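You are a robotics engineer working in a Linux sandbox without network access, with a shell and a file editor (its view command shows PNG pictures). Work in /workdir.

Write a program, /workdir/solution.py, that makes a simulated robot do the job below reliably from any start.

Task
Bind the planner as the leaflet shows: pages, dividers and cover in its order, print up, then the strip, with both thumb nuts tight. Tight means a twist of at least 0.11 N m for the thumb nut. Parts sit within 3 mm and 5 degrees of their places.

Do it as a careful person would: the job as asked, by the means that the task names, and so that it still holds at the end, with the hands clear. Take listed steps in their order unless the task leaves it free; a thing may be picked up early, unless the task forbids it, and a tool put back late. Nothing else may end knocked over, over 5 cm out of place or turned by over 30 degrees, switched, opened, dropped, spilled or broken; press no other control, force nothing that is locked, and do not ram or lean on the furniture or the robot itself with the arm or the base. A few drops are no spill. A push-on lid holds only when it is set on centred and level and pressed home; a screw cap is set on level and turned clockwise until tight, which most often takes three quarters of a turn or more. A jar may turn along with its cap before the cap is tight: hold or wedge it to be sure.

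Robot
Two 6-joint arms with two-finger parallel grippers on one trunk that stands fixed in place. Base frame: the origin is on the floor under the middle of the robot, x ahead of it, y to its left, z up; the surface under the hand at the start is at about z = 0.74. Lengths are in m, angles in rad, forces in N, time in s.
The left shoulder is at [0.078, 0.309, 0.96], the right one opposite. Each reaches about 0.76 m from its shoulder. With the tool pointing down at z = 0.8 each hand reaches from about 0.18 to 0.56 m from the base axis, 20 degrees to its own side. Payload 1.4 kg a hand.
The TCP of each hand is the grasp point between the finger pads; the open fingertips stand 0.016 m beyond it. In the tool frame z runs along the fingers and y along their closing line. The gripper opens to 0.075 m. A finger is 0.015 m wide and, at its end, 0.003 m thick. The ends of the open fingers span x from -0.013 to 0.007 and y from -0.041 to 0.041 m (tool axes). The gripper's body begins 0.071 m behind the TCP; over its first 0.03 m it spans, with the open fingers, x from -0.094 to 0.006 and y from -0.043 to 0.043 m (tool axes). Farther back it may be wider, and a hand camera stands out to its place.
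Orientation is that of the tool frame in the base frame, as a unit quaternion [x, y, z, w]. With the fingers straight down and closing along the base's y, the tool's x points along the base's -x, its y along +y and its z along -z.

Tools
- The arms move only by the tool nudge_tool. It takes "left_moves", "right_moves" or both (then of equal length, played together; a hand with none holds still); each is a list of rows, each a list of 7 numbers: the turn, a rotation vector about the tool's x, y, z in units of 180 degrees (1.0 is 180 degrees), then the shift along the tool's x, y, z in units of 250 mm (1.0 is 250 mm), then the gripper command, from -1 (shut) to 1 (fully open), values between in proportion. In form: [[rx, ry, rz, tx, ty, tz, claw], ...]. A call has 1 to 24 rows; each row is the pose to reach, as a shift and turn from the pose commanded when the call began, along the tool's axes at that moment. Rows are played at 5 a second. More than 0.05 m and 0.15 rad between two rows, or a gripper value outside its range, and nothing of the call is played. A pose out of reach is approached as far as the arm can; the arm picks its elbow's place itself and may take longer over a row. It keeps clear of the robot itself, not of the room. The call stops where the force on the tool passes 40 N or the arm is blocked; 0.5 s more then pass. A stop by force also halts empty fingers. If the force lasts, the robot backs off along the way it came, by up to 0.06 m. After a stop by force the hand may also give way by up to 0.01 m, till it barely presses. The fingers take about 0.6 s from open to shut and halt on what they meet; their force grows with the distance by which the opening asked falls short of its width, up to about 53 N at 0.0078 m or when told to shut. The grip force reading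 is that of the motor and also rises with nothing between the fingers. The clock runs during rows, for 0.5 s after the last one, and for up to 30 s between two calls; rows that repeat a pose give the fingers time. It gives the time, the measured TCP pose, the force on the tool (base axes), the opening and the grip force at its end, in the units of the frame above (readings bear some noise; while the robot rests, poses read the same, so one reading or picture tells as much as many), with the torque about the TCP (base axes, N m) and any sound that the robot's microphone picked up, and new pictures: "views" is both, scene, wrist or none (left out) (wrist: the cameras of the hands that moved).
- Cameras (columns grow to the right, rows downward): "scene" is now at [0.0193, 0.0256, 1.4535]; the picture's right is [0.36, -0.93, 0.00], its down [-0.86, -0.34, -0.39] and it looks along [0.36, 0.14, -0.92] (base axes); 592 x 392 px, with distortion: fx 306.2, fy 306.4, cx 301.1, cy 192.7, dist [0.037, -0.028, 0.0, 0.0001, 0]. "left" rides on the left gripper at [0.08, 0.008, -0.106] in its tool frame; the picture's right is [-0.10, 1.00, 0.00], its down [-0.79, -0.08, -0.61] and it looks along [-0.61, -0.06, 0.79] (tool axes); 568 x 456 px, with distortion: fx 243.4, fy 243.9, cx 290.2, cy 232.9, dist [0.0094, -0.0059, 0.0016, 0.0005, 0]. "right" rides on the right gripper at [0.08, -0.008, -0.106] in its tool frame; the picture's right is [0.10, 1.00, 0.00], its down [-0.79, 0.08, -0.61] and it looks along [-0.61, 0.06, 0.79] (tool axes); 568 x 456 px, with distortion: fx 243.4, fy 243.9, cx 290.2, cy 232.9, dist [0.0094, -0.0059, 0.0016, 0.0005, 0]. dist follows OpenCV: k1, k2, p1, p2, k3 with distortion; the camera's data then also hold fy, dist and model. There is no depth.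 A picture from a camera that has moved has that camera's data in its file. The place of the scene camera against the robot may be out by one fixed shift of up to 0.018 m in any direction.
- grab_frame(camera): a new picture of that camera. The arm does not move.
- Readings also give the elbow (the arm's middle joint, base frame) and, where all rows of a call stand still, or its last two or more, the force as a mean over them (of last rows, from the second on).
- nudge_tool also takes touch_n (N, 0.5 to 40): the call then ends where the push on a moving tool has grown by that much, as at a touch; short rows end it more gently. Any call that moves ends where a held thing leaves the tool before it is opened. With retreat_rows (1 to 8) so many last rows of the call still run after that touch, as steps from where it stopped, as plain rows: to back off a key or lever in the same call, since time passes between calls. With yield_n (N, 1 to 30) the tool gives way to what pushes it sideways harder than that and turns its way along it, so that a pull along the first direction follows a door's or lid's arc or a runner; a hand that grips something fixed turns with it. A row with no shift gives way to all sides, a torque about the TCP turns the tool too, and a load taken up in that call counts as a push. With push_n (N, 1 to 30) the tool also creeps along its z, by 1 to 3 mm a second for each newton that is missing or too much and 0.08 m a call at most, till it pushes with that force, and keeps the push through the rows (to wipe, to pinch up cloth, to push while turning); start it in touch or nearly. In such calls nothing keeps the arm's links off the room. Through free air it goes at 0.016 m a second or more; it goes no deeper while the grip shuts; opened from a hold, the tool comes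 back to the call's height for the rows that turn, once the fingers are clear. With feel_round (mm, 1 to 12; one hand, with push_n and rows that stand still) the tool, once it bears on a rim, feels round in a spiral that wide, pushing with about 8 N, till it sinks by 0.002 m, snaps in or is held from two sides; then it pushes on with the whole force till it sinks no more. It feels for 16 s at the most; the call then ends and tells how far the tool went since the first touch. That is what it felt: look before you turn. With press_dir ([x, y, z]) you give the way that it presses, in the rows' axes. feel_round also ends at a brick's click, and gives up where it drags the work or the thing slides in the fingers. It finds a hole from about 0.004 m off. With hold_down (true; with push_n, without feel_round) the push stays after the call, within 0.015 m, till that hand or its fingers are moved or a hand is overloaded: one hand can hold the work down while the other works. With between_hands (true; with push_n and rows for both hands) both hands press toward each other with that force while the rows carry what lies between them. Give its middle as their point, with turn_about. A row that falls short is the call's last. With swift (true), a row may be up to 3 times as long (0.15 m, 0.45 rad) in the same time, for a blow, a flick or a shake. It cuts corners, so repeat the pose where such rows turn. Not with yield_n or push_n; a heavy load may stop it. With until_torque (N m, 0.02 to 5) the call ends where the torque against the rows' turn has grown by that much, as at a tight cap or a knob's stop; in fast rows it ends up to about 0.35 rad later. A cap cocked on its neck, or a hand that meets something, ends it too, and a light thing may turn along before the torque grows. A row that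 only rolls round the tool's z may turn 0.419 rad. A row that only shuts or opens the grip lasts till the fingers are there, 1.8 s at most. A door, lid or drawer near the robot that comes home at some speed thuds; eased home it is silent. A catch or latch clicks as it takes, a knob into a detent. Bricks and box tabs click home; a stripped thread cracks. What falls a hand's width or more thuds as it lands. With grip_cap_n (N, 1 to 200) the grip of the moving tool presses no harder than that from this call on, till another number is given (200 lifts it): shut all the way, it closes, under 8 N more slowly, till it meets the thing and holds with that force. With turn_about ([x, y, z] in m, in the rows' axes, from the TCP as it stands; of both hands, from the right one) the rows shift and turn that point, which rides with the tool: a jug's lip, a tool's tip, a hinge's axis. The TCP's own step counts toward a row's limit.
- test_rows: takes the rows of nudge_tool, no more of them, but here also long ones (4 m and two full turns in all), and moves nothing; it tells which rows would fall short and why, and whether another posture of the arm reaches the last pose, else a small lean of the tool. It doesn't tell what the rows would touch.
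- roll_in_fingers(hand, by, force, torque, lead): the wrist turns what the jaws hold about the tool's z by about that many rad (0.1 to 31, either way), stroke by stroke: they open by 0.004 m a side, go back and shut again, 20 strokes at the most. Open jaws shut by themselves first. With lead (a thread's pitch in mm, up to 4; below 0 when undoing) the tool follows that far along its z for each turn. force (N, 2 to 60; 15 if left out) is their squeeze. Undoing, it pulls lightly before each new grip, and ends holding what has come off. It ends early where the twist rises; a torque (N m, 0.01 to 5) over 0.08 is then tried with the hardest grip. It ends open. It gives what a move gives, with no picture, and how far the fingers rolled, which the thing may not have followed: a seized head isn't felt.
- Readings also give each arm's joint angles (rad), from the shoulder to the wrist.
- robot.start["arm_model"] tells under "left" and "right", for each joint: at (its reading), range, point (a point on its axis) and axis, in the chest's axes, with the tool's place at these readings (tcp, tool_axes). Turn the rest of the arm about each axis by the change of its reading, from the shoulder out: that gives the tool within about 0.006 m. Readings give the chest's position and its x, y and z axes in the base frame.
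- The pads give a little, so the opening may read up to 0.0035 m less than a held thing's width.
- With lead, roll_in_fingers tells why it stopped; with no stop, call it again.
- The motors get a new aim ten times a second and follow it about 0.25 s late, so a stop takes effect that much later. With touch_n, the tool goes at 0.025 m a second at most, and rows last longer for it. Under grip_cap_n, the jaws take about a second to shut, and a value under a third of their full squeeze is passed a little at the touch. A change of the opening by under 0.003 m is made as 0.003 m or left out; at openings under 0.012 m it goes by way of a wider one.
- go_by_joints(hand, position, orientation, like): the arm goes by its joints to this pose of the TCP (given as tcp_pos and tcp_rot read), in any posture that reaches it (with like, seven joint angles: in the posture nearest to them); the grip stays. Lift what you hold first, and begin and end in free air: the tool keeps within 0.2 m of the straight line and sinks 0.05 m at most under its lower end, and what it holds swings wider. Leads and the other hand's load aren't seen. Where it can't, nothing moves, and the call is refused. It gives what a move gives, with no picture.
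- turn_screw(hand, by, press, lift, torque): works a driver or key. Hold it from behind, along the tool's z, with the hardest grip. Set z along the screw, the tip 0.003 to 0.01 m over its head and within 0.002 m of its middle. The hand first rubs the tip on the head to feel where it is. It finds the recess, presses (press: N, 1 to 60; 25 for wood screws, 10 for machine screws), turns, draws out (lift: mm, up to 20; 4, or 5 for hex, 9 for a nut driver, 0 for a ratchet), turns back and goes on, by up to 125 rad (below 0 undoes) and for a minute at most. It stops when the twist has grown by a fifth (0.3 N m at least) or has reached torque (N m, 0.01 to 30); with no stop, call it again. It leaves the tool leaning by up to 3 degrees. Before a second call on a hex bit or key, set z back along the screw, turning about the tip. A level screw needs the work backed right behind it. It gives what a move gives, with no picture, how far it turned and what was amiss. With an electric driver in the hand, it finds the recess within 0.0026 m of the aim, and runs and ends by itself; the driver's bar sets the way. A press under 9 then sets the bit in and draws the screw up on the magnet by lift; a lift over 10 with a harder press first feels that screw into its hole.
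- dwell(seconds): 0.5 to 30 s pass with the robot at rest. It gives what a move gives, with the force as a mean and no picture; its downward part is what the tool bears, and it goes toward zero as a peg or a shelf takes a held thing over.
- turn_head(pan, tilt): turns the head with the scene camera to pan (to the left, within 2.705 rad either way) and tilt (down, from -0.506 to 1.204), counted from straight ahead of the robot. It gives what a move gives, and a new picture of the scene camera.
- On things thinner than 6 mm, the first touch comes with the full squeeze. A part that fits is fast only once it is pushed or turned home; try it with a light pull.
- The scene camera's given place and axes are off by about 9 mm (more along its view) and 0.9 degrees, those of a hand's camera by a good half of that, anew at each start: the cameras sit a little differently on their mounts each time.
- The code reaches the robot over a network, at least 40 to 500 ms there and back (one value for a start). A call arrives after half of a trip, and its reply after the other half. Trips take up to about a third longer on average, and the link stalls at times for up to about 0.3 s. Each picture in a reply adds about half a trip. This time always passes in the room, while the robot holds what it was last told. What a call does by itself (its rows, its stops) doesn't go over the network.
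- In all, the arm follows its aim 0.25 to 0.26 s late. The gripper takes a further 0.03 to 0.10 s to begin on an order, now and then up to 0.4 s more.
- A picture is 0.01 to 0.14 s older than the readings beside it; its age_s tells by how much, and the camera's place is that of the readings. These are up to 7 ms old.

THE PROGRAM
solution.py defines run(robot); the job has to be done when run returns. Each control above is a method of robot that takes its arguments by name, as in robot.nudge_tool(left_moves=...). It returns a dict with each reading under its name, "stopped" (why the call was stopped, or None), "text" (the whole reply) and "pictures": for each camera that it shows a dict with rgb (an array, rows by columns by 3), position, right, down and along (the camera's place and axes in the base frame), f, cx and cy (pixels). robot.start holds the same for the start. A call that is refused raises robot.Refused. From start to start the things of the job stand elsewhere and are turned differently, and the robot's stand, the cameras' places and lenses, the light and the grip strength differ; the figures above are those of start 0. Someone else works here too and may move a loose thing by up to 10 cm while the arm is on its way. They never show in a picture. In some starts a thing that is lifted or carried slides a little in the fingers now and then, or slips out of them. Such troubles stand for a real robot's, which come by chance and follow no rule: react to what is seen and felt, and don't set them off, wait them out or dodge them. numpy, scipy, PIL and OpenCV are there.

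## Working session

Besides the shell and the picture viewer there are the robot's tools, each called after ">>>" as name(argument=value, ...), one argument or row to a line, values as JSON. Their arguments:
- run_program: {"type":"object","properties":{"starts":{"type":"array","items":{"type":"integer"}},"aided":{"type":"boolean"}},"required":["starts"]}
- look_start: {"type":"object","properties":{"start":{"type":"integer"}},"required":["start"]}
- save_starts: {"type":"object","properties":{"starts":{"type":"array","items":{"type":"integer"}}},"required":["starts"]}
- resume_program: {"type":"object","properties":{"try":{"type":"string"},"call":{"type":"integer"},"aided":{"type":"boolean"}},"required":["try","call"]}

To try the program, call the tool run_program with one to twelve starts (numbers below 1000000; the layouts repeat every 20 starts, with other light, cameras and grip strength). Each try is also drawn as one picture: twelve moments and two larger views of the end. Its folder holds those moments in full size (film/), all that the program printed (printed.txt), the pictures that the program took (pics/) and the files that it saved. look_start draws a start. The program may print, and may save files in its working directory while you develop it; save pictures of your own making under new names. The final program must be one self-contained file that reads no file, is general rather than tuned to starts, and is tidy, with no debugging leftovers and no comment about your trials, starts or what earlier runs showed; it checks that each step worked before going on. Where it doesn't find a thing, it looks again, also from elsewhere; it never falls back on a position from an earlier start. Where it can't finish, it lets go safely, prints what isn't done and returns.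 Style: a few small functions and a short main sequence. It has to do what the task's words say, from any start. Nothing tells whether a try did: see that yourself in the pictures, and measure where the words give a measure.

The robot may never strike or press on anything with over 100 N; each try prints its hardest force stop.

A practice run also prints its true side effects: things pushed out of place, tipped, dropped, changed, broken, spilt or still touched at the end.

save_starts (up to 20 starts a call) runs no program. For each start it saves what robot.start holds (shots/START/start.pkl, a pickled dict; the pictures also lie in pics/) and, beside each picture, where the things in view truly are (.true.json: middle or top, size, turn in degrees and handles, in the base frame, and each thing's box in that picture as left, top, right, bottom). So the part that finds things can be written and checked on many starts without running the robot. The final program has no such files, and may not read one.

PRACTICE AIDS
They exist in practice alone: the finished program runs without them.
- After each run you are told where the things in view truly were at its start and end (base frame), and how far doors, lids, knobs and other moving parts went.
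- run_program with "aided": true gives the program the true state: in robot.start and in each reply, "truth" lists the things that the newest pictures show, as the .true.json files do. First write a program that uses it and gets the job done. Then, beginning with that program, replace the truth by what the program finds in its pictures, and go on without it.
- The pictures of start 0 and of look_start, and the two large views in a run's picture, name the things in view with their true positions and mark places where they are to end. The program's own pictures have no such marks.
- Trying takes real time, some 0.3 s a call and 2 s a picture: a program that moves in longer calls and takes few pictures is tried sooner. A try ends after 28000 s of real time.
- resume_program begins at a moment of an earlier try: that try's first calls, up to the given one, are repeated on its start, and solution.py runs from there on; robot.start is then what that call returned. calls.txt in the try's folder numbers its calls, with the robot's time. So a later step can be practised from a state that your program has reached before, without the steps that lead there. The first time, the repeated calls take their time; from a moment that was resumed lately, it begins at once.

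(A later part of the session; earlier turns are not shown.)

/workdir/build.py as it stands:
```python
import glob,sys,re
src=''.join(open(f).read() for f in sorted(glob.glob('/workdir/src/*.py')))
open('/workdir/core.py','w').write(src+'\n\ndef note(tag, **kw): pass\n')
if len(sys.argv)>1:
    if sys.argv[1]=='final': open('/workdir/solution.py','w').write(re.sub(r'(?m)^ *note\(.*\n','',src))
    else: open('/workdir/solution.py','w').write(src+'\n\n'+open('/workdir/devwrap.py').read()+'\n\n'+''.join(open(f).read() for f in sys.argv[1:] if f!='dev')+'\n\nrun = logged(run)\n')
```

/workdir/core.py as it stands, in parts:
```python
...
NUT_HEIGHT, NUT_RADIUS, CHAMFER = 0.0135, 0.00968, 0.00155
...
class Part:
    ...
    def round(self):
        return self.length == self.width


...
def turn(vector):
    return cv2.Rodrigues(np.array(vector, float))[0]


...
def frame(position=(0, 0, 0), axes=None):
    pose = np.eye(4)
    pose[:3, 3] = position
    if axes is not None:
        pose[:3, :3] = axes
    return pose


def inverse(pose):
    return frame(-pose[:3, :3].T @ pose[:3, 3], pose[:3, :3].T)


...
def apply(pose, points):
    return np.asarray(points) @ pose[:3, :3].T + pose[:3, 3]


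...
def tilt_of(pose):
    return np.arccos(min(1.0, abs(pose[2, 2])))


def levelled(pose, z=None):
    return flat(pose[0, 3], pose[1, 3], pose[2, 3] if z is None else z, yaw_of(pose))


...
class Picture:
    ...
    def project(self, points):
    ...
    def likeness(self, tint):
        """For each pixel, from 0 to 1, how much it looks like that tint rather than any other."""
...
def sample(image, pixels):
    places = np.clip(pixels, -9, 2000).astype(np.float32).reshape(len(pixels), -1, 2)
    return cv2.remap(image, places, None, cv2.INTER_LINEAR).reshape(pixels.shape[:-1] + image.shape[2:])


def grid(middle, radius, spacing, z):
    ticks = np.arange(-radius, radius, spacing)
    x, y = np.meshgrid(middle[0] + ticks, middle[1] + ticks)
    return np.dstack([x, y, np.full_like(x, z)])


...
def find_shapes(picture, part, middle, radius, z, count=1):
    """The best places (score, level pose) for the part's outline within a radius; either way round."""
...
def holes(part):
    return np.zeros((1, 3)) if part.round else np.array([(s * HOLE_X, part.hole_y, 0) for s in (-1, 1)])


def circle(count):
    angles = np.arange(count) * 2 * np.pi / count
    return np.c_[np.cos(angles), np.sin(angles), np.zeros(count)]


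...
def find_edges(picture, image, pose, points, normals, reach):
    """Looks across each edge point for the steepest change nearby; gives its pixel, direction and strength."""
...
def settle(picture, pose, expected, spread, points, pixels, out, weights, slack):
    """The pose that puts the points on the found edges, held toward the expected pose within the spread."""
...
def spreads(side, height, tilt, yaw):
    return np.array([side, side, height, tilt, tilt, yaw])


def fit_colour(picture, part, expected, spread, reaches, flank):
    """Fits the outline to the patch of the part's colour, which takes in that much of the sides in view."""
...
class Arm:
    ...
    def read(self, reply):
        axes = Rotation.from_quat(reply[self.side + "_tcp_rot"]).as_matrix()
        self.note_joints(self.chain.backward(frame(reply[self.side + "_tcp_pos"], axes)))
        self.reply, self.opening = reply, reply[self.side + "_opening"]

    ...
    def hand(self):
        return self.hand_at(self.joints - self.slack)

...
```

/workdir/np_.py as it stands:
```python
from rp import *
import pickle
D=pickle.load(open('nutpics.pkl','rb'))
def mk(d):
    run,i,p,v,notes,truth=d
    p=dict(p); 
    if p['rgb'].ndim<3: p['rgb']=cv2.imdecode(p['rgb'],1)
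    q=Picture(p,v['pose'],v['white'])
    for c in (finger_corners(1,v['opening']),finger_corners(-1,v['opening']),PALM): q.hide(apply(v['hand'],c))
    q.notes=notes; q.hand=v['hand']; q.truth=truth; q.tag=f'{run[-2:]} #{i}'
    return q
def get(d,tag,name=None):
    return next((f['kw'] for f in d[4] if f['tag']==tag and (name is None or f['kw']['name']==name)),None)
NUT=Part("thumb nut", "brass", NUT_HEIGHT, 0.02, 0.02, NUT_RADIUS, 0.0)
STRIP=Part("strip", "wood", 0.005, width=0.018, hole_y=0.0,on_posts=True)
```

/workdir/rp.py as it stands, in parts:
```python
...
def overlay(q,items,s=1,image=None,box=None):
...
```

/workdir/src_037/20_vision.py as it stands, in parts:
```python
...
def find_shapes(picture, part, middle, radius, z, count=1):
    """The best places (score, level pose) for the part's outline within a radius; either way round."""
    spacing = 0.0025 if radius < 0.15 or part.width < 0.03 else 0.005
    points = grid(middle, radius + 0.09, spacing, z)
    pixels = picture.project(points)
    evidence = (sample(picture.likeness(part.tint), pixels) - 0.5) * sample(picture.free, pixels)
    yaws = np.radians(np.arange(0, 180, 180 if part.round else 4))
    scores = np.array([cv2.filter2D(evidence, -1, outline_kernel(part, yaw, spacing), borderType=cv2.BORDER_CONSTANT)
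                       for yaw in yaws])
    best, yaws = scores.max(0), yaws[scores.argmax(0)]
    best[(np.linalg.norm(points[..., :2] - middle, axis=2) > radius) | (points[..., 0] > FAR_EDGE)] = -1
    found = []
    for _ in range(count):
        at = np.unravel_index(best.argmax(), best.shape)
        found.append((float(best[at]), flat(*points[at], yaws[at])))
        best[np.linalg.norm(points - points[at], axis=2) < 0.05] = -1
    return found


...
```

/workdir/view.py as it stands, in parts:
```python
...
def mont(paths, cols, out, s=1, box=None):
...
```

View /workdir/v/b.png

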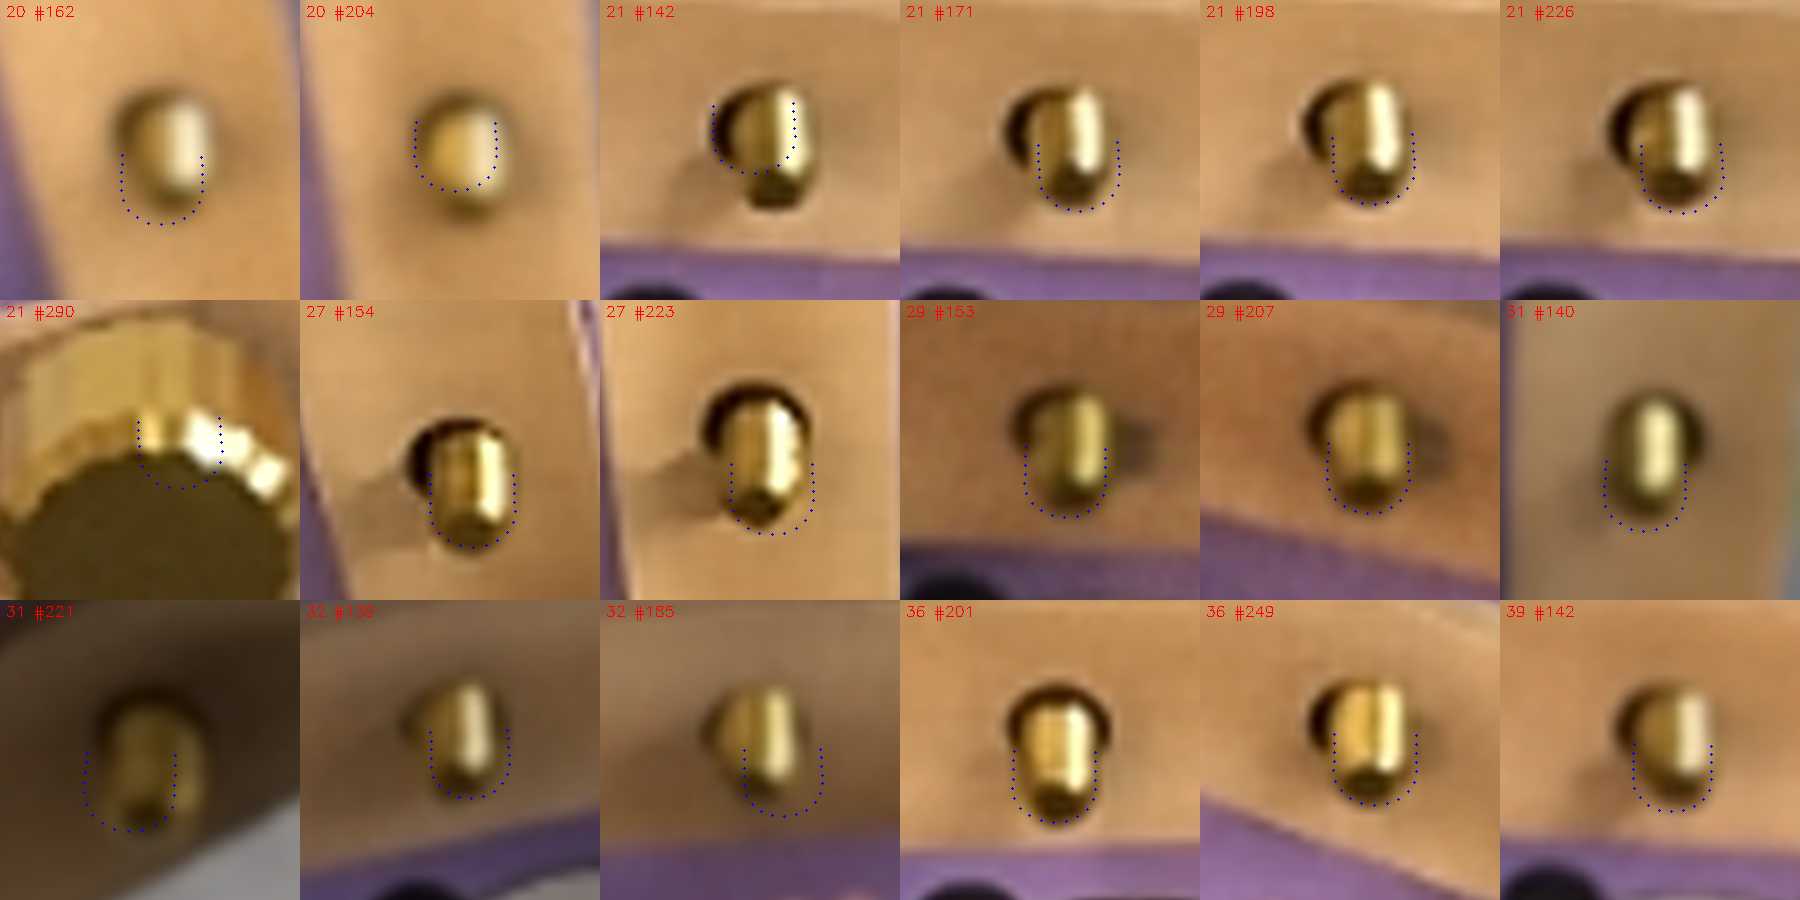

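```bash
cd /workdir && cat > t45.py <<'E'
from np_ import *
def find_post(picture, strip, near):
    """Where the post stands in the strip's hole, from the dark spot that is its flat tip."""
    points = grid(near, 0.008, 0.0002, 0.0075)
    light = np.log(sample(picture.rgb, picture.project(apply(strip.pose, points))).sum(2) + 20)
    light = np.minimum(light, np.median(light))
    spot = cv2.GaussianBlur(light, (0, 0), 12) - cv2.GaussianBlur(light, (0, 0), 4)
    spot *= np.exp(-(np.linalg.norm(points[..., :2] - near, axis=2) / 0.0035) ** 6)
    k=np.unravel_index(spot.argmax(), spot.shape)
    return points[k][:2]-near, spot[k], apply(strip.pose,points[k]+0.0012*circle(12))
if __name__=='__main__':
  ims=[]; off=None
  for d in D:
    s=get(d,'sight','strip')
    if s and s['share']>.55 and d[3]['hand'][2,3]<.80:
        q=mk(d); STRIP.pose=levelled(s['pose'])
        posts=apply(STRIP.pose,holes(STRIP)); j=np.argmin(np.linalg.norm(posts[:,:2]-q.hand[:2,3],axis=1))
        off,sc,pts=find_post(q,STRIP,holes(STRIP)[j,:2])
        view=apply(inverse(STRIP.pose),q.pose[:3,3])[:2]-holes(STRIP)[j,:2]; view/=np.linalg.norm(view)
        print('\n'+q.tag,j,'off',off*1e3,'%.2f'%sc,'z %.1f'%(STRIP.pose[2,3]*1e3-740),'toward cam %.1f'%(off@view*1e3),end=' ')
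        u=q.project(posts[j]+(0,0,.003)).round(); im=overlay(q,[],10,box=(u[0]-15,u[1]-15,u[0]+15,u[1]+15))
        for w in q.project(pts): cv2.circle(im,tuple(np.int32((w+.5-u+15)*10)),2,(255,255,0),-1)
        ims.append(im)
    if get(d,'misses'): m=get(d,'misses')['misses'][0]
    p=get(d,'pull')
    if p:
        c=m[:2]-off
        print('|','+' if not(p['share']>.5 and p['stayed']<p['hung']) else 'x','%.1f %.1f'%(c@view*1e3,np.cross(view,c)*1e3),end=' ')
  mont(ims,6,'v/b.png',1)
E
rm -f v/b.png; python3 t45.py 2>&1 | grep -v Warn
```

```text
  print('|','+' if not(p['share']>.5 and p['stayed']<p['hung']) else 'x','%.1f %.1f'%(c@view*1e3,np.cross(view,c)*1e3),end=' ')

20 #162 0 off [0.6 0.4] 0.27 z 40.1 toward cam -0.5 | + -0.0 0.6 
20 #204 1 off [ 0.8 -0. ] 0.28 z 40.6 toward cam -0.8 | + 0.3 0.5 
21 #142 0 off [0.8 0.4] 0.54 z 40.3 toward cam 0.3 | x -1.1 1.3 | x -0.2 1.0 | x 0.1 0.7 
21 #171 0 off [1.  0.6] 0.51 z 40.4 toward cam 0.5 | x -1.2 1.4 | x -1.0 1.3 | x -1.1 0.7 
21 #198 0 off [1.  0.4] 0.53 z 40.2 toward cam 0.3 | x -0.8 0.8 | x 0.1 1.2 | x -1.1 0.9 
21 #226 0 off [0.8 0.6] 0.49 z 40.5 toward cam 0.5 | x -0.4 0.5 | x -1.2 1.2 | x -0.7 1.0 
21 #290 0 off [-0.8  1.8] 0.04 z 46.6 toward cam 1.6 | x -1.4 -1.1 | x -1.5 -1.0 | x -1.0 -1.4 
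27 #154 0 off [-2.  -1.2] 0.55 z 43.1 toward cam 1.7 | x -1.8 -2.0 | + -2.0 -1.9 
27 #223 1 off [ 0.8 -0. ] 0.57 z 39.5 toward cam -0.8 | + 0.8 -0.4 
29 #153 0 off [ 0.8 -0.2] 0.38 z 39.4 toward cam -0.2 | x -0.3 0.8 | + -0.1 0.7 
29 #207 1 off [ 0.6 -0. ] 0.45 z 38.8 toward cam -0.2 | + -0.4 0.4 
31 #140 0 off [ 0.2 -1.2] 0.35 z 41.4 toward cam -0.2 | x -0.8 -1.7 | x 1.1 -1.1 | + 0.8 -0.7 
31 #221 1 off [0.6 0.6] 0.17 z 40.7 toward cam -0.8 | x 1.0 -0.8 | + 0.1 -0.6 
32 #139 0 off [0.2 0.4] 0.31 z 38.7 toward cam 0.4 | + -0.2 -0.5 
32 #185 1 off [-0.2  0.4] 0.30 z 39.7 toward cam 0.4 | x 0.1 -0.1 | + -0.4 0.3 
36 #201 0 off [-0.  -0.6] 0.60 z 40.1 toward cam -0.6 | + 0.8 0.0 
36 #249 1 off [0.2 0.6] 0.54 z 40.1 toward cam 0.5 | + -0.4 0.9 
39 #142 0 off [1.  0.6] 0.41 z 38.7 toward cam 0.6 | x -1.1 1.5 | + -0.4 1.3 
```

View /workdir/v/b.png

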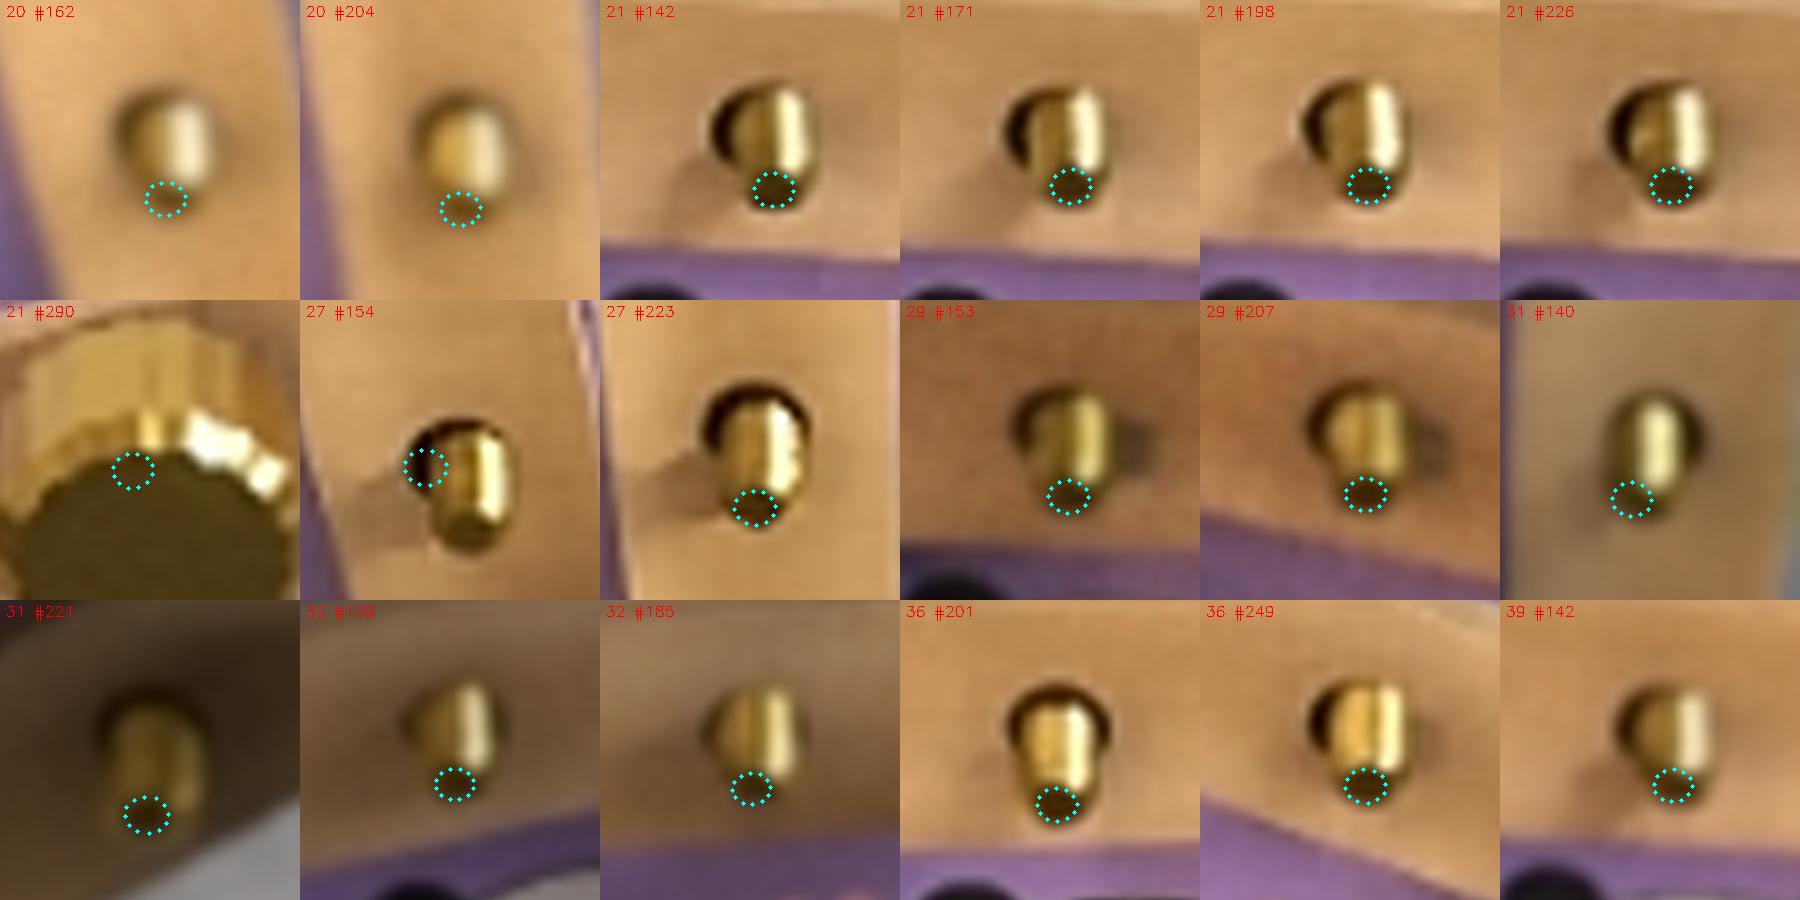

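```bash
cd /workdir && cat > t46.py <<'E'
from np_ import *
import sys,collections
def nut_edges(picture, pose):
    """Points on the edges of the nut that the camera sees, and the outward direction at each."""
    camera = apply(inverse(pose), picture.pose[:3, 3])
    ring = circle(40) @ turn((0, 0, np.arctan2(camera[1], camera[0]))).T
    edges = [(NUT_RADIUS - CHAMFER, 0, ring), (NUT_RADIUS, CHAMFER, ring[(ring + (0, 0, 0.8)) @ camera > 0]),
             (NUT_RADIUS, NUT_HEIGHT, ring[np.r_[-9:10]])]
    edges += [(NUT_RADIUS, depth, ring[[10, 30]]) for depth in np.linspace(0.003, 0.012, 6)]
    return np.vstack([r * ways - (0, 0, depth) for r, depth, ways in edges]), np.vstack([ways for *_, ways in edges])
def fit_nut2(picture, nut, expected, height, reaches):
    spread = spreads(0.01, height, 0.001, 0.001)
    rough = fit_colour(picture, nut, expected, spread, reaches, nut.thick - CHAMFER)
    points, normals = nut_edges(picture, rough)
    ray = (rough - picture.pose)[:3, 3]
    fits = []
    for pose in [expected] + [frame(CHAMFER * way + k * height * ray / ray[2]) @ rough for way,k in [(w,0) for w in circle(6)]+[(np.zeros(3),k) for k in (0,1,-1)]]:
        for reach in (1.5, 1.2):
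            pixels, out, strength = find_edges(picture, picture.rgb, pose, points, normals, reach)
            pose, miss = settle(picture, pose, expected, spread, points, pixels, out, 1.0 * (strength > 4), 0.5)
        fits.append((np.sqrt(strength) * (strength > 4) * (abs(miss) < 0.8), pose))
    agreement, pose = max(fits, key=lambda fit: fit[0].sum())
    seen = sample(picture.free, picture.project(apply(pose, points))).sum()
    brass = sample(picture.likeness(nut.tint), picture.project(apply(pose, points * (0.5, 0.5, 0)))).mean()
    return pose, min(1.0, 1.5 * brass, 1.2 * np.count_nonzero(agreement) / max(seen, 40)), rough
if __name__=='__main__':
  R=collections.defaultdict(list); ims=[]
  for d in D:
    s=get(d,'sight','thumb nut')
    if not s or not d[5]: continue
    t=min([t for t in d[5] if 'nut' in t['name']],key=lambda t:np.hypot(*(s['was'][:2,3]-t['centre'][:2])),default=None)
    if t is None or t['centre'][2]>.77: continue
    q=mk(d); z=t['foot_top_z'][0]; z=.744 if z>.742 else .74
    exp=levelled(s['was'],.7555); 
    _,exp=find_shapes(q,NUT,exp[:2,3],.03,.7555)[0]
    p,sh,rough=fit_nut2(q,NUT,exp,.004,(12,6,3))
    g=get(d,'grasp')
    print(q.tag,'old %.2f new %.2f'%(s['share'],sh),'dz %.1f rough %.1f'%((p[2,3]-z-.0135)*1e3,(rough[2,3]-z-.0135)*1e3),'h %.1f'%((q.hand[2,3]-z)*1e3),'tilt %.2f'%tilt_of(q.hand),'inhand %.1f'%((p-q.hand)[2,3]*1e3) if g else '')
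E
python3 t46.py > o46.txt; grep inhand o46.txt | awk '{printf "%s%s o%s n%s dz%s h%s t%s in%s | ", $1,$2,$4,$6,$8,$12,$14,$16} NR%3==0{print ""}' ; echo; grep -v inhand o46.txt | awk '$4<0.7||$6<0.7'
```

```text
20#159 o1.00 n1.00 dz-2.1 h-2.8 t0.19 in14.3 | 20#165 o0.81 n0.91 dz-1.0 h0.3 t0.00 in12.1 | 20#166 o0.84 n0.84 dz-0.6 h0.5 t0.00 in12.5 | 
20#201 o0.76 n0.86 dz-2.6 h0.1 t0.01 in10.7 | 20#207 o0.87 n0.83 dz-2.0 h-1.4 t0.00 in12.9 | 20#208 o0.76 n0.83 dz-2.4 h-1.8 t0.00 in12.9 | 
21#138 o1.00 n1.00 dz1.5 h0.3 t0.00 in14.7 | 21#139 o1.00 n1.00 dz1.7 h0.3 t0.00 in14.8 | 21#145 o1.00 n1.00 dz-0.5 h-0.9 t0.01 in13.9 | 
21#146 o1.00 n1.00 dz0.1 h-0.3 t0.01 in13.9 | 21#167 o0.97 n1.00 dz1.3 h0.5 t0.01 in14.3 | 21#168 o1.00 n1.00 dz1.4 h0.5 t0.01 in14.4 | 
21#174 o1.00 n1.00 dz-0.6 h-1.3 t0.00 in14.2 | 21#175 o1.00 n0.99 dz-0.5 h-1.4 t0.01 in14.4 | 21#195 o1.00 n1.00 dz-0.2 h-1.1 t0.00 in14.4 | 
21#201 o1.00 n1.00 dz0.2 h-0.7 t0.00 in14.4 | 21#202 o1.00 n1.00 dz-0.1 h-0.9 t0.00 in14.2 | 21#222 o1.00 n1.00 dz-1.1 h-1.0 t0.00 in13.4 | 
21#223 o1.00 n0.99 dz-0.9 h-1.0 t0.01 in13.6 | 21#229 o0.94 n0.97 dz-0.9 h-1.8 t0.01 in14.4 | 21#230 o0.96 n1.00 dz-0.5 h-1.5 t0.01 in14.5 | 
21#268 o0.90 n0.43 dz-3.0 h1.2 t0.40 in9.3 | 21#269 o0.91 n0.49 dz-2.2 h1.7 t0.40 in9.6 | 21#270 o0.88 n0.47 dz-6.2 h3.0 t0.39 in4.3 | 
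21#286 o0.98 n1.00 dz1.1 h0.6 t0.02 in14.0 | 21#287 o1.00 n1.00 dz2.4 h0.8 t0.01 in15.1 | 21#293 o1.00 n1.00 dz2.5 h0.8 t0.01 in15.1 | 
26#142 o0.59 n0.46 dz-1.5 h7.3 t0.55 in4.7 | 27#150 o0.97 n0.97 dz-0.1 h1.0 t0.01 in12.4 | 27#151 o1.00 n1.00 dz2.2 h-0.4 t0.01 in16.1 | 
27#157 o1.00 n1.00 dz0.2 h-1.6 t0.00 in15.2 | 27#208 o0.75 n0.39 dz-1.7 h5.7 t0.56 in6.1 | 27#209 o0.81 n0.45 dz-0.1 h6.5 t0.56 in6.9 | 
27#210 o0.82 n0.44 dz0.6 h6.5 t0.56 in7.6 | 27#211 o0.75 n0.54 dz0.9 h4.4 t0.55 in9.9 | 27#212 o0.83 n0.44 dz0.7 h6.1 t0.56 in8.1 | 
27#219 o0.79 n0.47 dz-2.0 h2.9 t0.55 in8.7 | 27#220 o0.81 n0.45 dz-0.0 h4.6 t0.55 in8.9 | 27#226 o1.00 n1.00 dz-0.4 h-1.8 t0.00 in14.8 | 
27#227 o1.00 n1.00 dz-0.2 h-1.3 t0.01 in14.6 | 29#150 o0.97 n0.93 dz0.4 h-3.1 t0.00 in17.0 | 29#156 o1.00 n0.95 dz-1.0 h-0.6 t0.00 in13.1 | 
29#157 o1.00 n0.98 dz-2.3 h-2.0 t0.00 in13.1 | 29#203 o0.90 n1.00 dz-1.8 h-1.4 t0.00 in13.1 | 29#204 o0.99 n0.98 dz-1.8 h-2.8 t0.01 in14.5 | 
29#210 o1.00 n1.00 dz0.1 h-1.8 t0.00 in15.4 | 31#136 o0.93 n0.86 dz-2.9 h-4.2 t0.00 in14.8 | 31#137 o0.96 n0.95 dz-3.3 h-4.3 t0.01 in14.5 | 
31#143 o0.92 n0.88 dz0.1 h0.6 t0.01 in13.0 | 31#144 o0.92 n0.88 dz0.8 h1.3 t0.01 in13.0 | 31#145 o0.93 n0.86 dz0.1 h0.8 t0.01 in12.8 | 
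31#215 o0.97 n0.98 dz-1.8 h-1.8 t0.02 in13.5 | 31#216 o0.88 n1.00 dz-2.5 h-2.0 t0.02 in13.0 | 31#217 o0.97 n0.94 dz-2.5 h-2.2 t0.01 in13.2 | 
31#218 o0.92 n0.97 dz-2.4 h-2.4 t0.02 in13.5 | 31#224 o0.94 n0.96 dz-1.4 h-2.7 t0.01 in14.8 | 31#225 o0.93 n0.89 dz-1.6 h-2.7 t0.01 in14.6 | 
32#135 o1.00 n1.00 dz-2.4 h-2.1 t0.01 in13.2 | 32#136 o1.00 n1.00 dz-2.7 h-2.6 t0.01 in13.4 | 32#142 o1.00 n1.00 dz-2.8 h-2.9 t0.00 in13.6 | 
32#143 o1.00 n1.00 dz-3.6 h-2.9 t0.01 in12.8 | 32#181 o0.94 n0.97 dz-3.3 h-3.6 t0.01 in13.8 | 32#182 o0.93 n0.98 dz-3.8 h-3.5 t0.01 in13.1 | 
32#188 o0.89 n1.00 dz-3.2 h-1.3 t0.00 in11.6 | 32#189 o0.96 n1.00 dz-2.8 h-2.6 t0.00 in13.4 | 36#194 o0.70 n0.54 dz-0.8 h6.9 t0.55 in5.8 | 
36#195 o0.79 n0.50 dz0.2 h7.7 t0.55 in6.1 | 36#196 o0.96 n0.45 dz-0.1 h6.3 t0.54 in7.1 | 36#197 o0.96 n0.48 dz-1.4 h4.6 t0.55 in7.5 | 
36#198 o0.97 n0.48 dz1.5 h4.7 t0.55 in10.2 | 36#204 o1.00 n1.00 dz0.5 h-1.1 t0.00 in15.1 | 36#246 o0.93 n0.95 dz1.4 h2.2 t0.39 in12.8 | 
36#252 o1.00 n1.00 dz0.3 h-1.7 t0.00 in15.5 | 39#138 o1.00 n0.58 dz-1.0 h-2.8 t0.21 in15.3 | 39#139 o0.96 n0.88 dz-0.3 h-2.7 t0.20 in15.9 | 
39#145 o0.94 n1.00 dz0.1 h-0.3 t0.00 in13.9 | 39#146 o0.97 n0.98 dz-0.4 h-0.4 t0.01 in13.5 | 39#219 o0.84 n0.91 dz-0.3 h3.5 t0.01 in9.8 | 
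39#220 o0.90 n0.93 dz1.0 h5.2 t0.01 in9.3 | 
20 #205 old 0.68 new 0.68 dz -1.6 rough -4.1 h 61.0 tilt 0.00 
21 #267 old 0.75 new 0.55 dz -3.2 rough -3.6 h 24.3 tilt 0.40 
26 #141 old 0.63 new 0.47 dz -2.6 rough -2.2 h 22.3 tilt 0.54 
26 #143 old 0.50 new 0.40 dz 0.3 rough -0.9 h 8.4 tilt 0.55 
26 #145 old 0.63 new 1.00 dz 2.5 rough -1.6 h 56.6 tilt 0.55 
26 #146 old 0.53 new 0.36 dz -2.4 rough -3.1 h 26.5 tilt 0.55 
26 #148 old 0.69 new 1.00 dz 2.7 rough -1.3 h 57.8 tilt 0.55 
26 #149 old 0.58 new 0.40 dz -4.7 rough -3.2 h 28.7 tilt 0.56 
26 #150 old 0.00 new 0.38 dz -3.9 rough -2.2 h 10.5 tilt 0.57 
26 #152 old 0.65 new 1.00 dz 2.3 rough -1.5 h 54.2 tilt 0.53 
26 #153 old 0.53 new 0.31 dz -2.5 rough -3.3 h 26.5 tilt 0.56 
26 #155 old 0.63 new 1.00 dz 2.2 rough -1.8 h 61.2 tilt 0.57 
26 #156 old 0.54 new 0.31 dz 0.2 rough -3.0 h 26.0 tilt 0.56 
26 #158 old 0.66 new 0.47 dz -3.6 rough -3.2 h 57.6 tilt 0.55 
26 #159 old 0.42 new 0.32 dz -0.5 rough -2.0 h 28.0 tilt 0.57 
27 #203 old 0.68 new 0.49 dz 1.2 rough -1.7 h 24.9 tilt 0.55 
27 #204 old 0.00 new 0.50 dz -1.6 rough -2.6 h 8.2 tilt 0.56 
27 #206 old 0.66 new 0.53 dz -3.8 rough -2.6 h 54.9 tilt 0.53 
27 #207 old 0.73 new 0.43 dz 0.3 rough -1.6 h 27.9 tilt 0.56 
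27 #214 old 0.72 new 0.54 dz -4.9 rough -3.9 h 58.5 tilt 0.55 
27 #215 old 0.54 new 0.49 dz -0.4 rough -1.4 h 28.0 tilt 0.56 
27 #217 old 0.65 new 0.48 dz -3.2 rough -3.7 h 57.7 tilt 0.55 
27 #218 old 0.58 new 0.45 dz -1.3 rough -1.3 h 28.3 tilt 0.56 
29 #198 old 0.00 new 0.00 dz 0.8 rough 2.0 h 23.1 tilt 0.01 
36 #193 old 0.72 new 0.44 dz -2.5 rough -2.3 h 18.8 tilt 0.54 
39 #199 old 0.53 new 0.41 dz 2.3 rough 2.0 h 59.0 tilt 0.00 
39 #203 old 0.00 new 0.99 dz -2.5 rough -2.7 h 32.1 tilt 0.01 
39 #207 old 0.01 new 1.00 dz 1.7 rough -2.5 h 32.4 tilt 0.01 
39 #211 old 0.00 new 1.00 dz 0.3 rough -4.4 h 31.9 tilt 0.02 
39 #215 old 0.00 new 0.99 dz 0.6 rough -5.1 h 31.4 tilt 0.01 
```

```bash
cd /workdir && cat > t47.py <<'E'
from t46 import *
ims=[]
for d in D:
    if f'{d[0][-2:]}#{d[1]}' not in sys.argv[1:]: continue
    s=get(d,'sight','thumb nut') or get(d,'load'); q=mk(d)
    _,exp=find_shapes(q,NUT,s['was'][:2,3],.03,.7555)[0]
    p,sh,rough=fit_nut2(q,NUT,exp,.004,(12,6,3))
    u=q.project(apply(p,(0,0,-.006))).round(); im=overlay(q,[],7,box=(u[0]-30,u[1]-30,u[0]+30,u[1]+30))
    for w in q.project(apply(p,nut_edges(q,p)[0])): cv2.circle(im,tuple(np.int32((w+.5-u+30)*7)),1,(255,255,0),-1)
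    print(q.tag,sh,sample(q.likeness('brass'), q.project(apply(p, .004*circle(9)))).mean())
    ims.append(im)
mont(ims,4,'v/b.png',1)
E
rm -f v/b.png; python3 t47.py 26#142 26#145 26#146 26#150 27#208 27#219 36#196 21#269 39#138 21#139 29#157 32#188
```

```text
21 #139 1.0 0.99856365
21 #269 0.4897959183673469 0.9974969
26 #142 0.46249999999999997 0.94712895
26 #145 1.0 0.96472615
26 #146 0.3551020408163265 1.0
26 #150 0.375 1.0
27 #208 0.38749999999999996 0.9661653
27 #219 0.47234042553191485 0.96026146
29 #157 0.9837837837837838 1.0
32 #188 1.0 1.0
36 #196 0.44680851063829785 0.9561136
39 #138 0.5764705882352941 0.81750435
```

View /workdir/v/b.png

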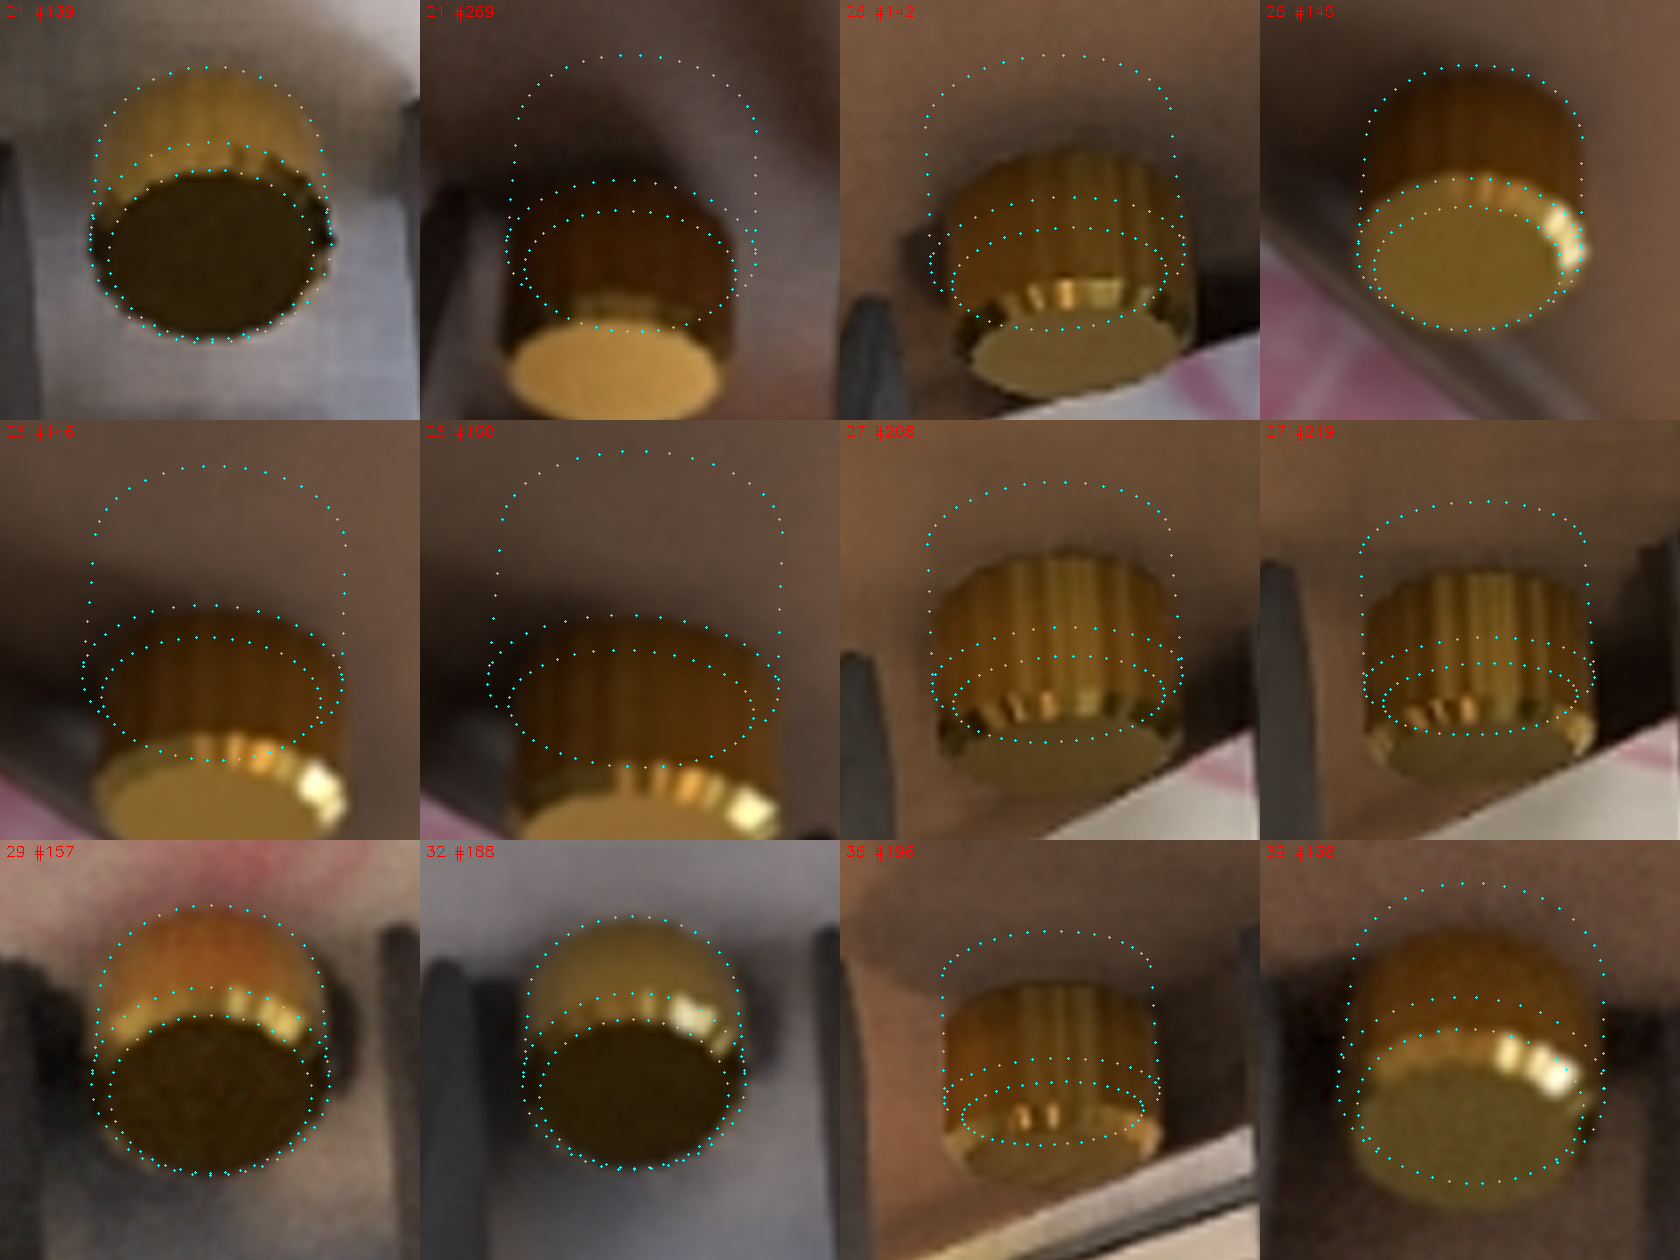

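```bash
cd /workdir && python3 - <<'E'
import re
p='src/20_vision.py'; s=open(p).read()
s=s.replace('''    pixels = picture.project(points)
    evidence = (sample(picture.likeness(part.tint), pixels) - 0.5) * sample(picture.free, pixels)
''','''    likeness, pixels = picture.likeness(part.tint), picture.project(points)
    evidence = sample(likeness, pixels)
    if part.round:
        evidence = np.minimum(evidence, sample(likeness, picture.project(points - (0, 0, 0.8 * part.thick))))
    evidence = (evidence - 0.5) * sample(picture.free, pixels)
''')
open(p,'w').write(s)
E
python3 build.py; python3 t46.py > o46.txt; grep inhand o46.txt | awk '{printf "%s%s n%s dz%s h%s t%s in%s | ", $1,$2,$6,$8,$12,$14,$16} NR%4==0{print ""}' ; echo; grep -v inhand o46.txt | awk '$4<0.7||$6<0.7 {printf "%s%s o%s n%s dz%s h%s t%s| ", $1,$2,$4,$6,$8,$12,$14; if(++k%4==0) print ""}'
```

```text
20#159 n1.00 dz-2.2 h-2.8 t0.19 in14.1 | 20#165 n0.91 dz-1.1 h0.3 t0.00 in12.1 | 20#166 n0.84 dz-0.5 h0.5 t0.00 in12.5 | 20#201 n0.85 dz-2.6 h0.1 t0.01 in10.8 | 
20#207 n0.83 dz-2.1 h-1.4 t0.00 in12.8 | 20#208 n0.83 dz-2.5 h-1.8 t0.00 in12.9 | 21#138 n1.00 dz1.5 h0.3 t0.00 in14.7 | 21#139 n1.00 dz1.7 h0.3 t0.00 in14.9 | 
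21#145 n1.00 dz-0.3 h-0.9 t0.01 in14.1 | 21#146 n1.00 dz0.1 h-0.3 t0.01 in13.9 | 21#167 n1.00 dz1.3 h0.5 t0.01 in14.2 | 21#168 n1.00 dz1.4 h0.5 t0.01 in14.4 | 
21#174 n1.00 dz-0.4 h-1.3 t0.00 in14.4 | 21#175 n0.99 dz-0.5 h-1.4 t0.01 in14.4 | 21#195 n1.00 dz-0.7 h-1.1 t0.00 in14.0 | 21#201 n1.00 dz0.2 h-0.7 t0.00 in14.4 | 
21#202 n1.00 dz0.2 h-0.9 t0.00 in14.6 | 21#222 n1.00 dz-1.2 h-1.0 t0.00 in13.3 | 21#223 n1.00 dz0.6 h-1.0 t0.01 in15.0 | 21#229 n0.97 dz-0.9 h-1.8 t0.01 in14.4 | 
21#230 n1.00 dz-0.7 h-1.5 t0.01 in14.3 | 21#268 n0.91 dz1.6 h1.2 t0.40 in14.0 | 21#269 n0.89 dz1.2 h1.7 t0.40 in13.0 | 21#270 n0.89 dz1.7 h3.0 t0.39 in12.2 | 
21#286 n1.00 dz1.1 h0.6 t0.02 in13.9 | 21#287 n1.00 dz2.3 h0.8 t0.01 in15.0 | 21#293 n1.00 dz2.4 h0.8 t0.01 in15.0 | 26#142 n0.81 dz0.5 h7.3 t0.55 in6.7 | 
27#150 n0.99 dz-0.1 h1.0 t0.01 in12.4 | 27#151 n1.00 dz2.2 h-0.4 t0.01 in16.1 | 27#157 n1.00 dz0.1 h-1.6 t0.00 in15.2 | 27#208 n0.91 dz0.5 h5.7 t0.56 in8.3 | 
27#209 n0.90 dz1.2 h6.5 t0.56 in8.2 | 27#210 n0.89 dz2.1 h6.5 t0.56 in9.2 | 27#211 n0.76 dz2.2 h4.4 t0.55 in11.2 | 27#212 n0.88 dz1.8 h6.1 t0.56 in9.2 | 
27#219 n0.80 dz1.2 h2.9 t0.55 in11.8 | 27#220 n0.89 dz1.4 h4.6 t0.55 in10.3 | 27#226 n1.00 dz-0.4 h-1.8 t0.00 in14.8 | 27#227 n1.00 dz0.0 h-1.3 t0.01 in14.9 | 
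29#150 n0.91 dz0.2 h-3.1 t0.00 in16.8 | 29#156 n0.94 dz-1.0 h-0.6 t0.00 in13.1 | 29#157 n0.99 dz-2.4 h-2.0 t0.00 in13.1 | 29#203 n1.00 dz-1.7 h-1.4 t0.00 in13.2 | 
29#204 n0.98 dz-1.8 h-2.8 t0.01 in14.5 | 29#210 n0.99 dz0.0 h-1.8 t0.00 in15.3 | 31#136 n0.86 dz-2.9 h-4.2 t0.00 in14.8 | 31#137 n0.95 dz-3.1 h-4.3 t0.01 in14.7 | 
31#143 n0.88 dz0.1 h0.6 t0.01 in13.0 | 31#144 n0.88 dz0.7 h1.3 t0.01 in12.9 | 31#145 n0.86 dz0.1 h0.8 t0.01 in12.8 | 31#215 n1.00 dz-1.8 h-1.8 t0.02 in13.5 | 
31#216 n0.98 dz-2.6 h-2.0 t0.02 in12.9 | 31#217 n0.94 dz-2.5 h-2.2 t0.01 in13.2 | 31#218 n0.97 dz-2.4 h-2.4 t0.02 in13.4 | 31#224 n0.95 dz-1.6 h-2.7 t0.01 in14.6 | 
31#225 n0.93 dz-1.6 h-2.7 t0.01 in14.6 | 32#135 n1.00 dz-2.4 h-2.1 t0.01 in13.2 | 32#136 n1.00 dz-2.8 h-2.6 t0.01 in13.3 | 32#142 n1.00 dz-2.8 h-2.9 t0.00 in13.6 | 
32#143 n1.00 dz-3.6 h-2.9 t0.01 in12.8 | 32#181 n0.97 dz-3.2 h-3.6 t0.01 in13.9 | 32#182 n0.98 dz-3.3 h-3.5 t0.01 in13.7 | 32#188 n0.97 dz-3.5 h-1.3 t0.00 in11.3 | 
32#189 n1.00 dz-2.8 h-2.6 t0.00 in13.4 | 36#194 n1.00 dz1.1 h6.9 t0.55 in7.7 | 36#195 n1.00 dz1.0 h7.7 t0.55 in6.8 | 36#196 n1.00 dz2.8 h6.3 t0.54 in10.0 | 
36#197 n0.92 dz2.9 h4.6 t0.55 in11.8 | 36#198 n0.97 dz2.5 h4.7 t0.55 in11.2 | 36#204 n1.00 dz0.4 h-1.1 t0.00 in15.0 | 36#246 n0.96 dz1.4 h2.2 t0.39 in12.7 | 
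36#252 n1.00 dz0.4 h-1.7 t0.00 in15.6 | 39#138 n0.94 dz-1.2 h-2.8 t0.21 in15.1 | 39#139 n0.88 dz-0.5 h-2.7 t0.20 in15.8 | 39#145 n1.00 dz0.0 h-0.3 t0.00 in13.8 | 
39#146 n0.99 dz-0.2 h-0.4 t0.01 in13.7 | 39#219 n0.91 dz-0.3 h3.5 t0.01 in9.7 | 39#220 n0.93 dz1.2 h5.2 t0.01 in9.4 | 
20#205 o0.68 n0.70 dz-1.6 h61.0 t0.00| 26#141 o0.63 n0.99 dz2.4 h22.3 t0.54| 26#143 o0.50 n0.62 dz1.7 h8.4 t0.55| 26#145 o0.63 n1.00 dz2.3 h56.6 t0.55| 
26#146 o0.53 n1.00 dz2.2 h26.5 t0.55| 26#148 o0.69 n1.00 dz2.5 h57.8 t0.55| 26#149 o0.58 n1.00 dz2.5 h28.7 t0.56| 26#150 o0.00 n0.95 dz-0.3 h10.5 t0.57| 
26#152 o0.65 n1.00 dz2.1 h54.2 t0.53| 26#153 o0.53 n1.00 dz2.3 h26.5 t0.56| 26#155 o0.63 n1.00 dz1.9 h61.2 t0.57| 26#156 o0.54 n0.97 dz2.6 h26.0 t0.56| 
26#158 o0.66 n1.00 dz2.3 h57.6 t0.55| 26#159 o0.42 n1.00 dz1.2 h28.0 t0.57| 27#203 o0.68 n1.00 dz1.5 h24.9 t0.55| 27#204 o0.00 n1.00 dz-0.9 h8.2 t0.56| 
27#206 o0.66 n1.00 dz1.8 h54.9 t0.53| 27#215 o0.54 n1.00 dz0.9 h28.0 t0.56| 27#217 o0.65 n1.00 dz2.8 h57.7 t0.55| 27#218 o0.58 n1.00 dz1.3 h28.3 t0.56| 
29#198 o0.00 n0.00 dz0.8 h23.1 t0.01| 39#199 o0.53 n0.00 dz2.1 h59.0 t0.00| 39#203 o0.00 n0.99 dz-2.5 h32.1 t0.01| 39#207 o0.01 n1.00 dz1.7 h32.4 t0.01| 
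39#211 o0.00 n1.00 dz0.3 h31.9 t0.02| 39#215 o0.00 n0.97 dz0.6 h31.4 t0.01| 
```

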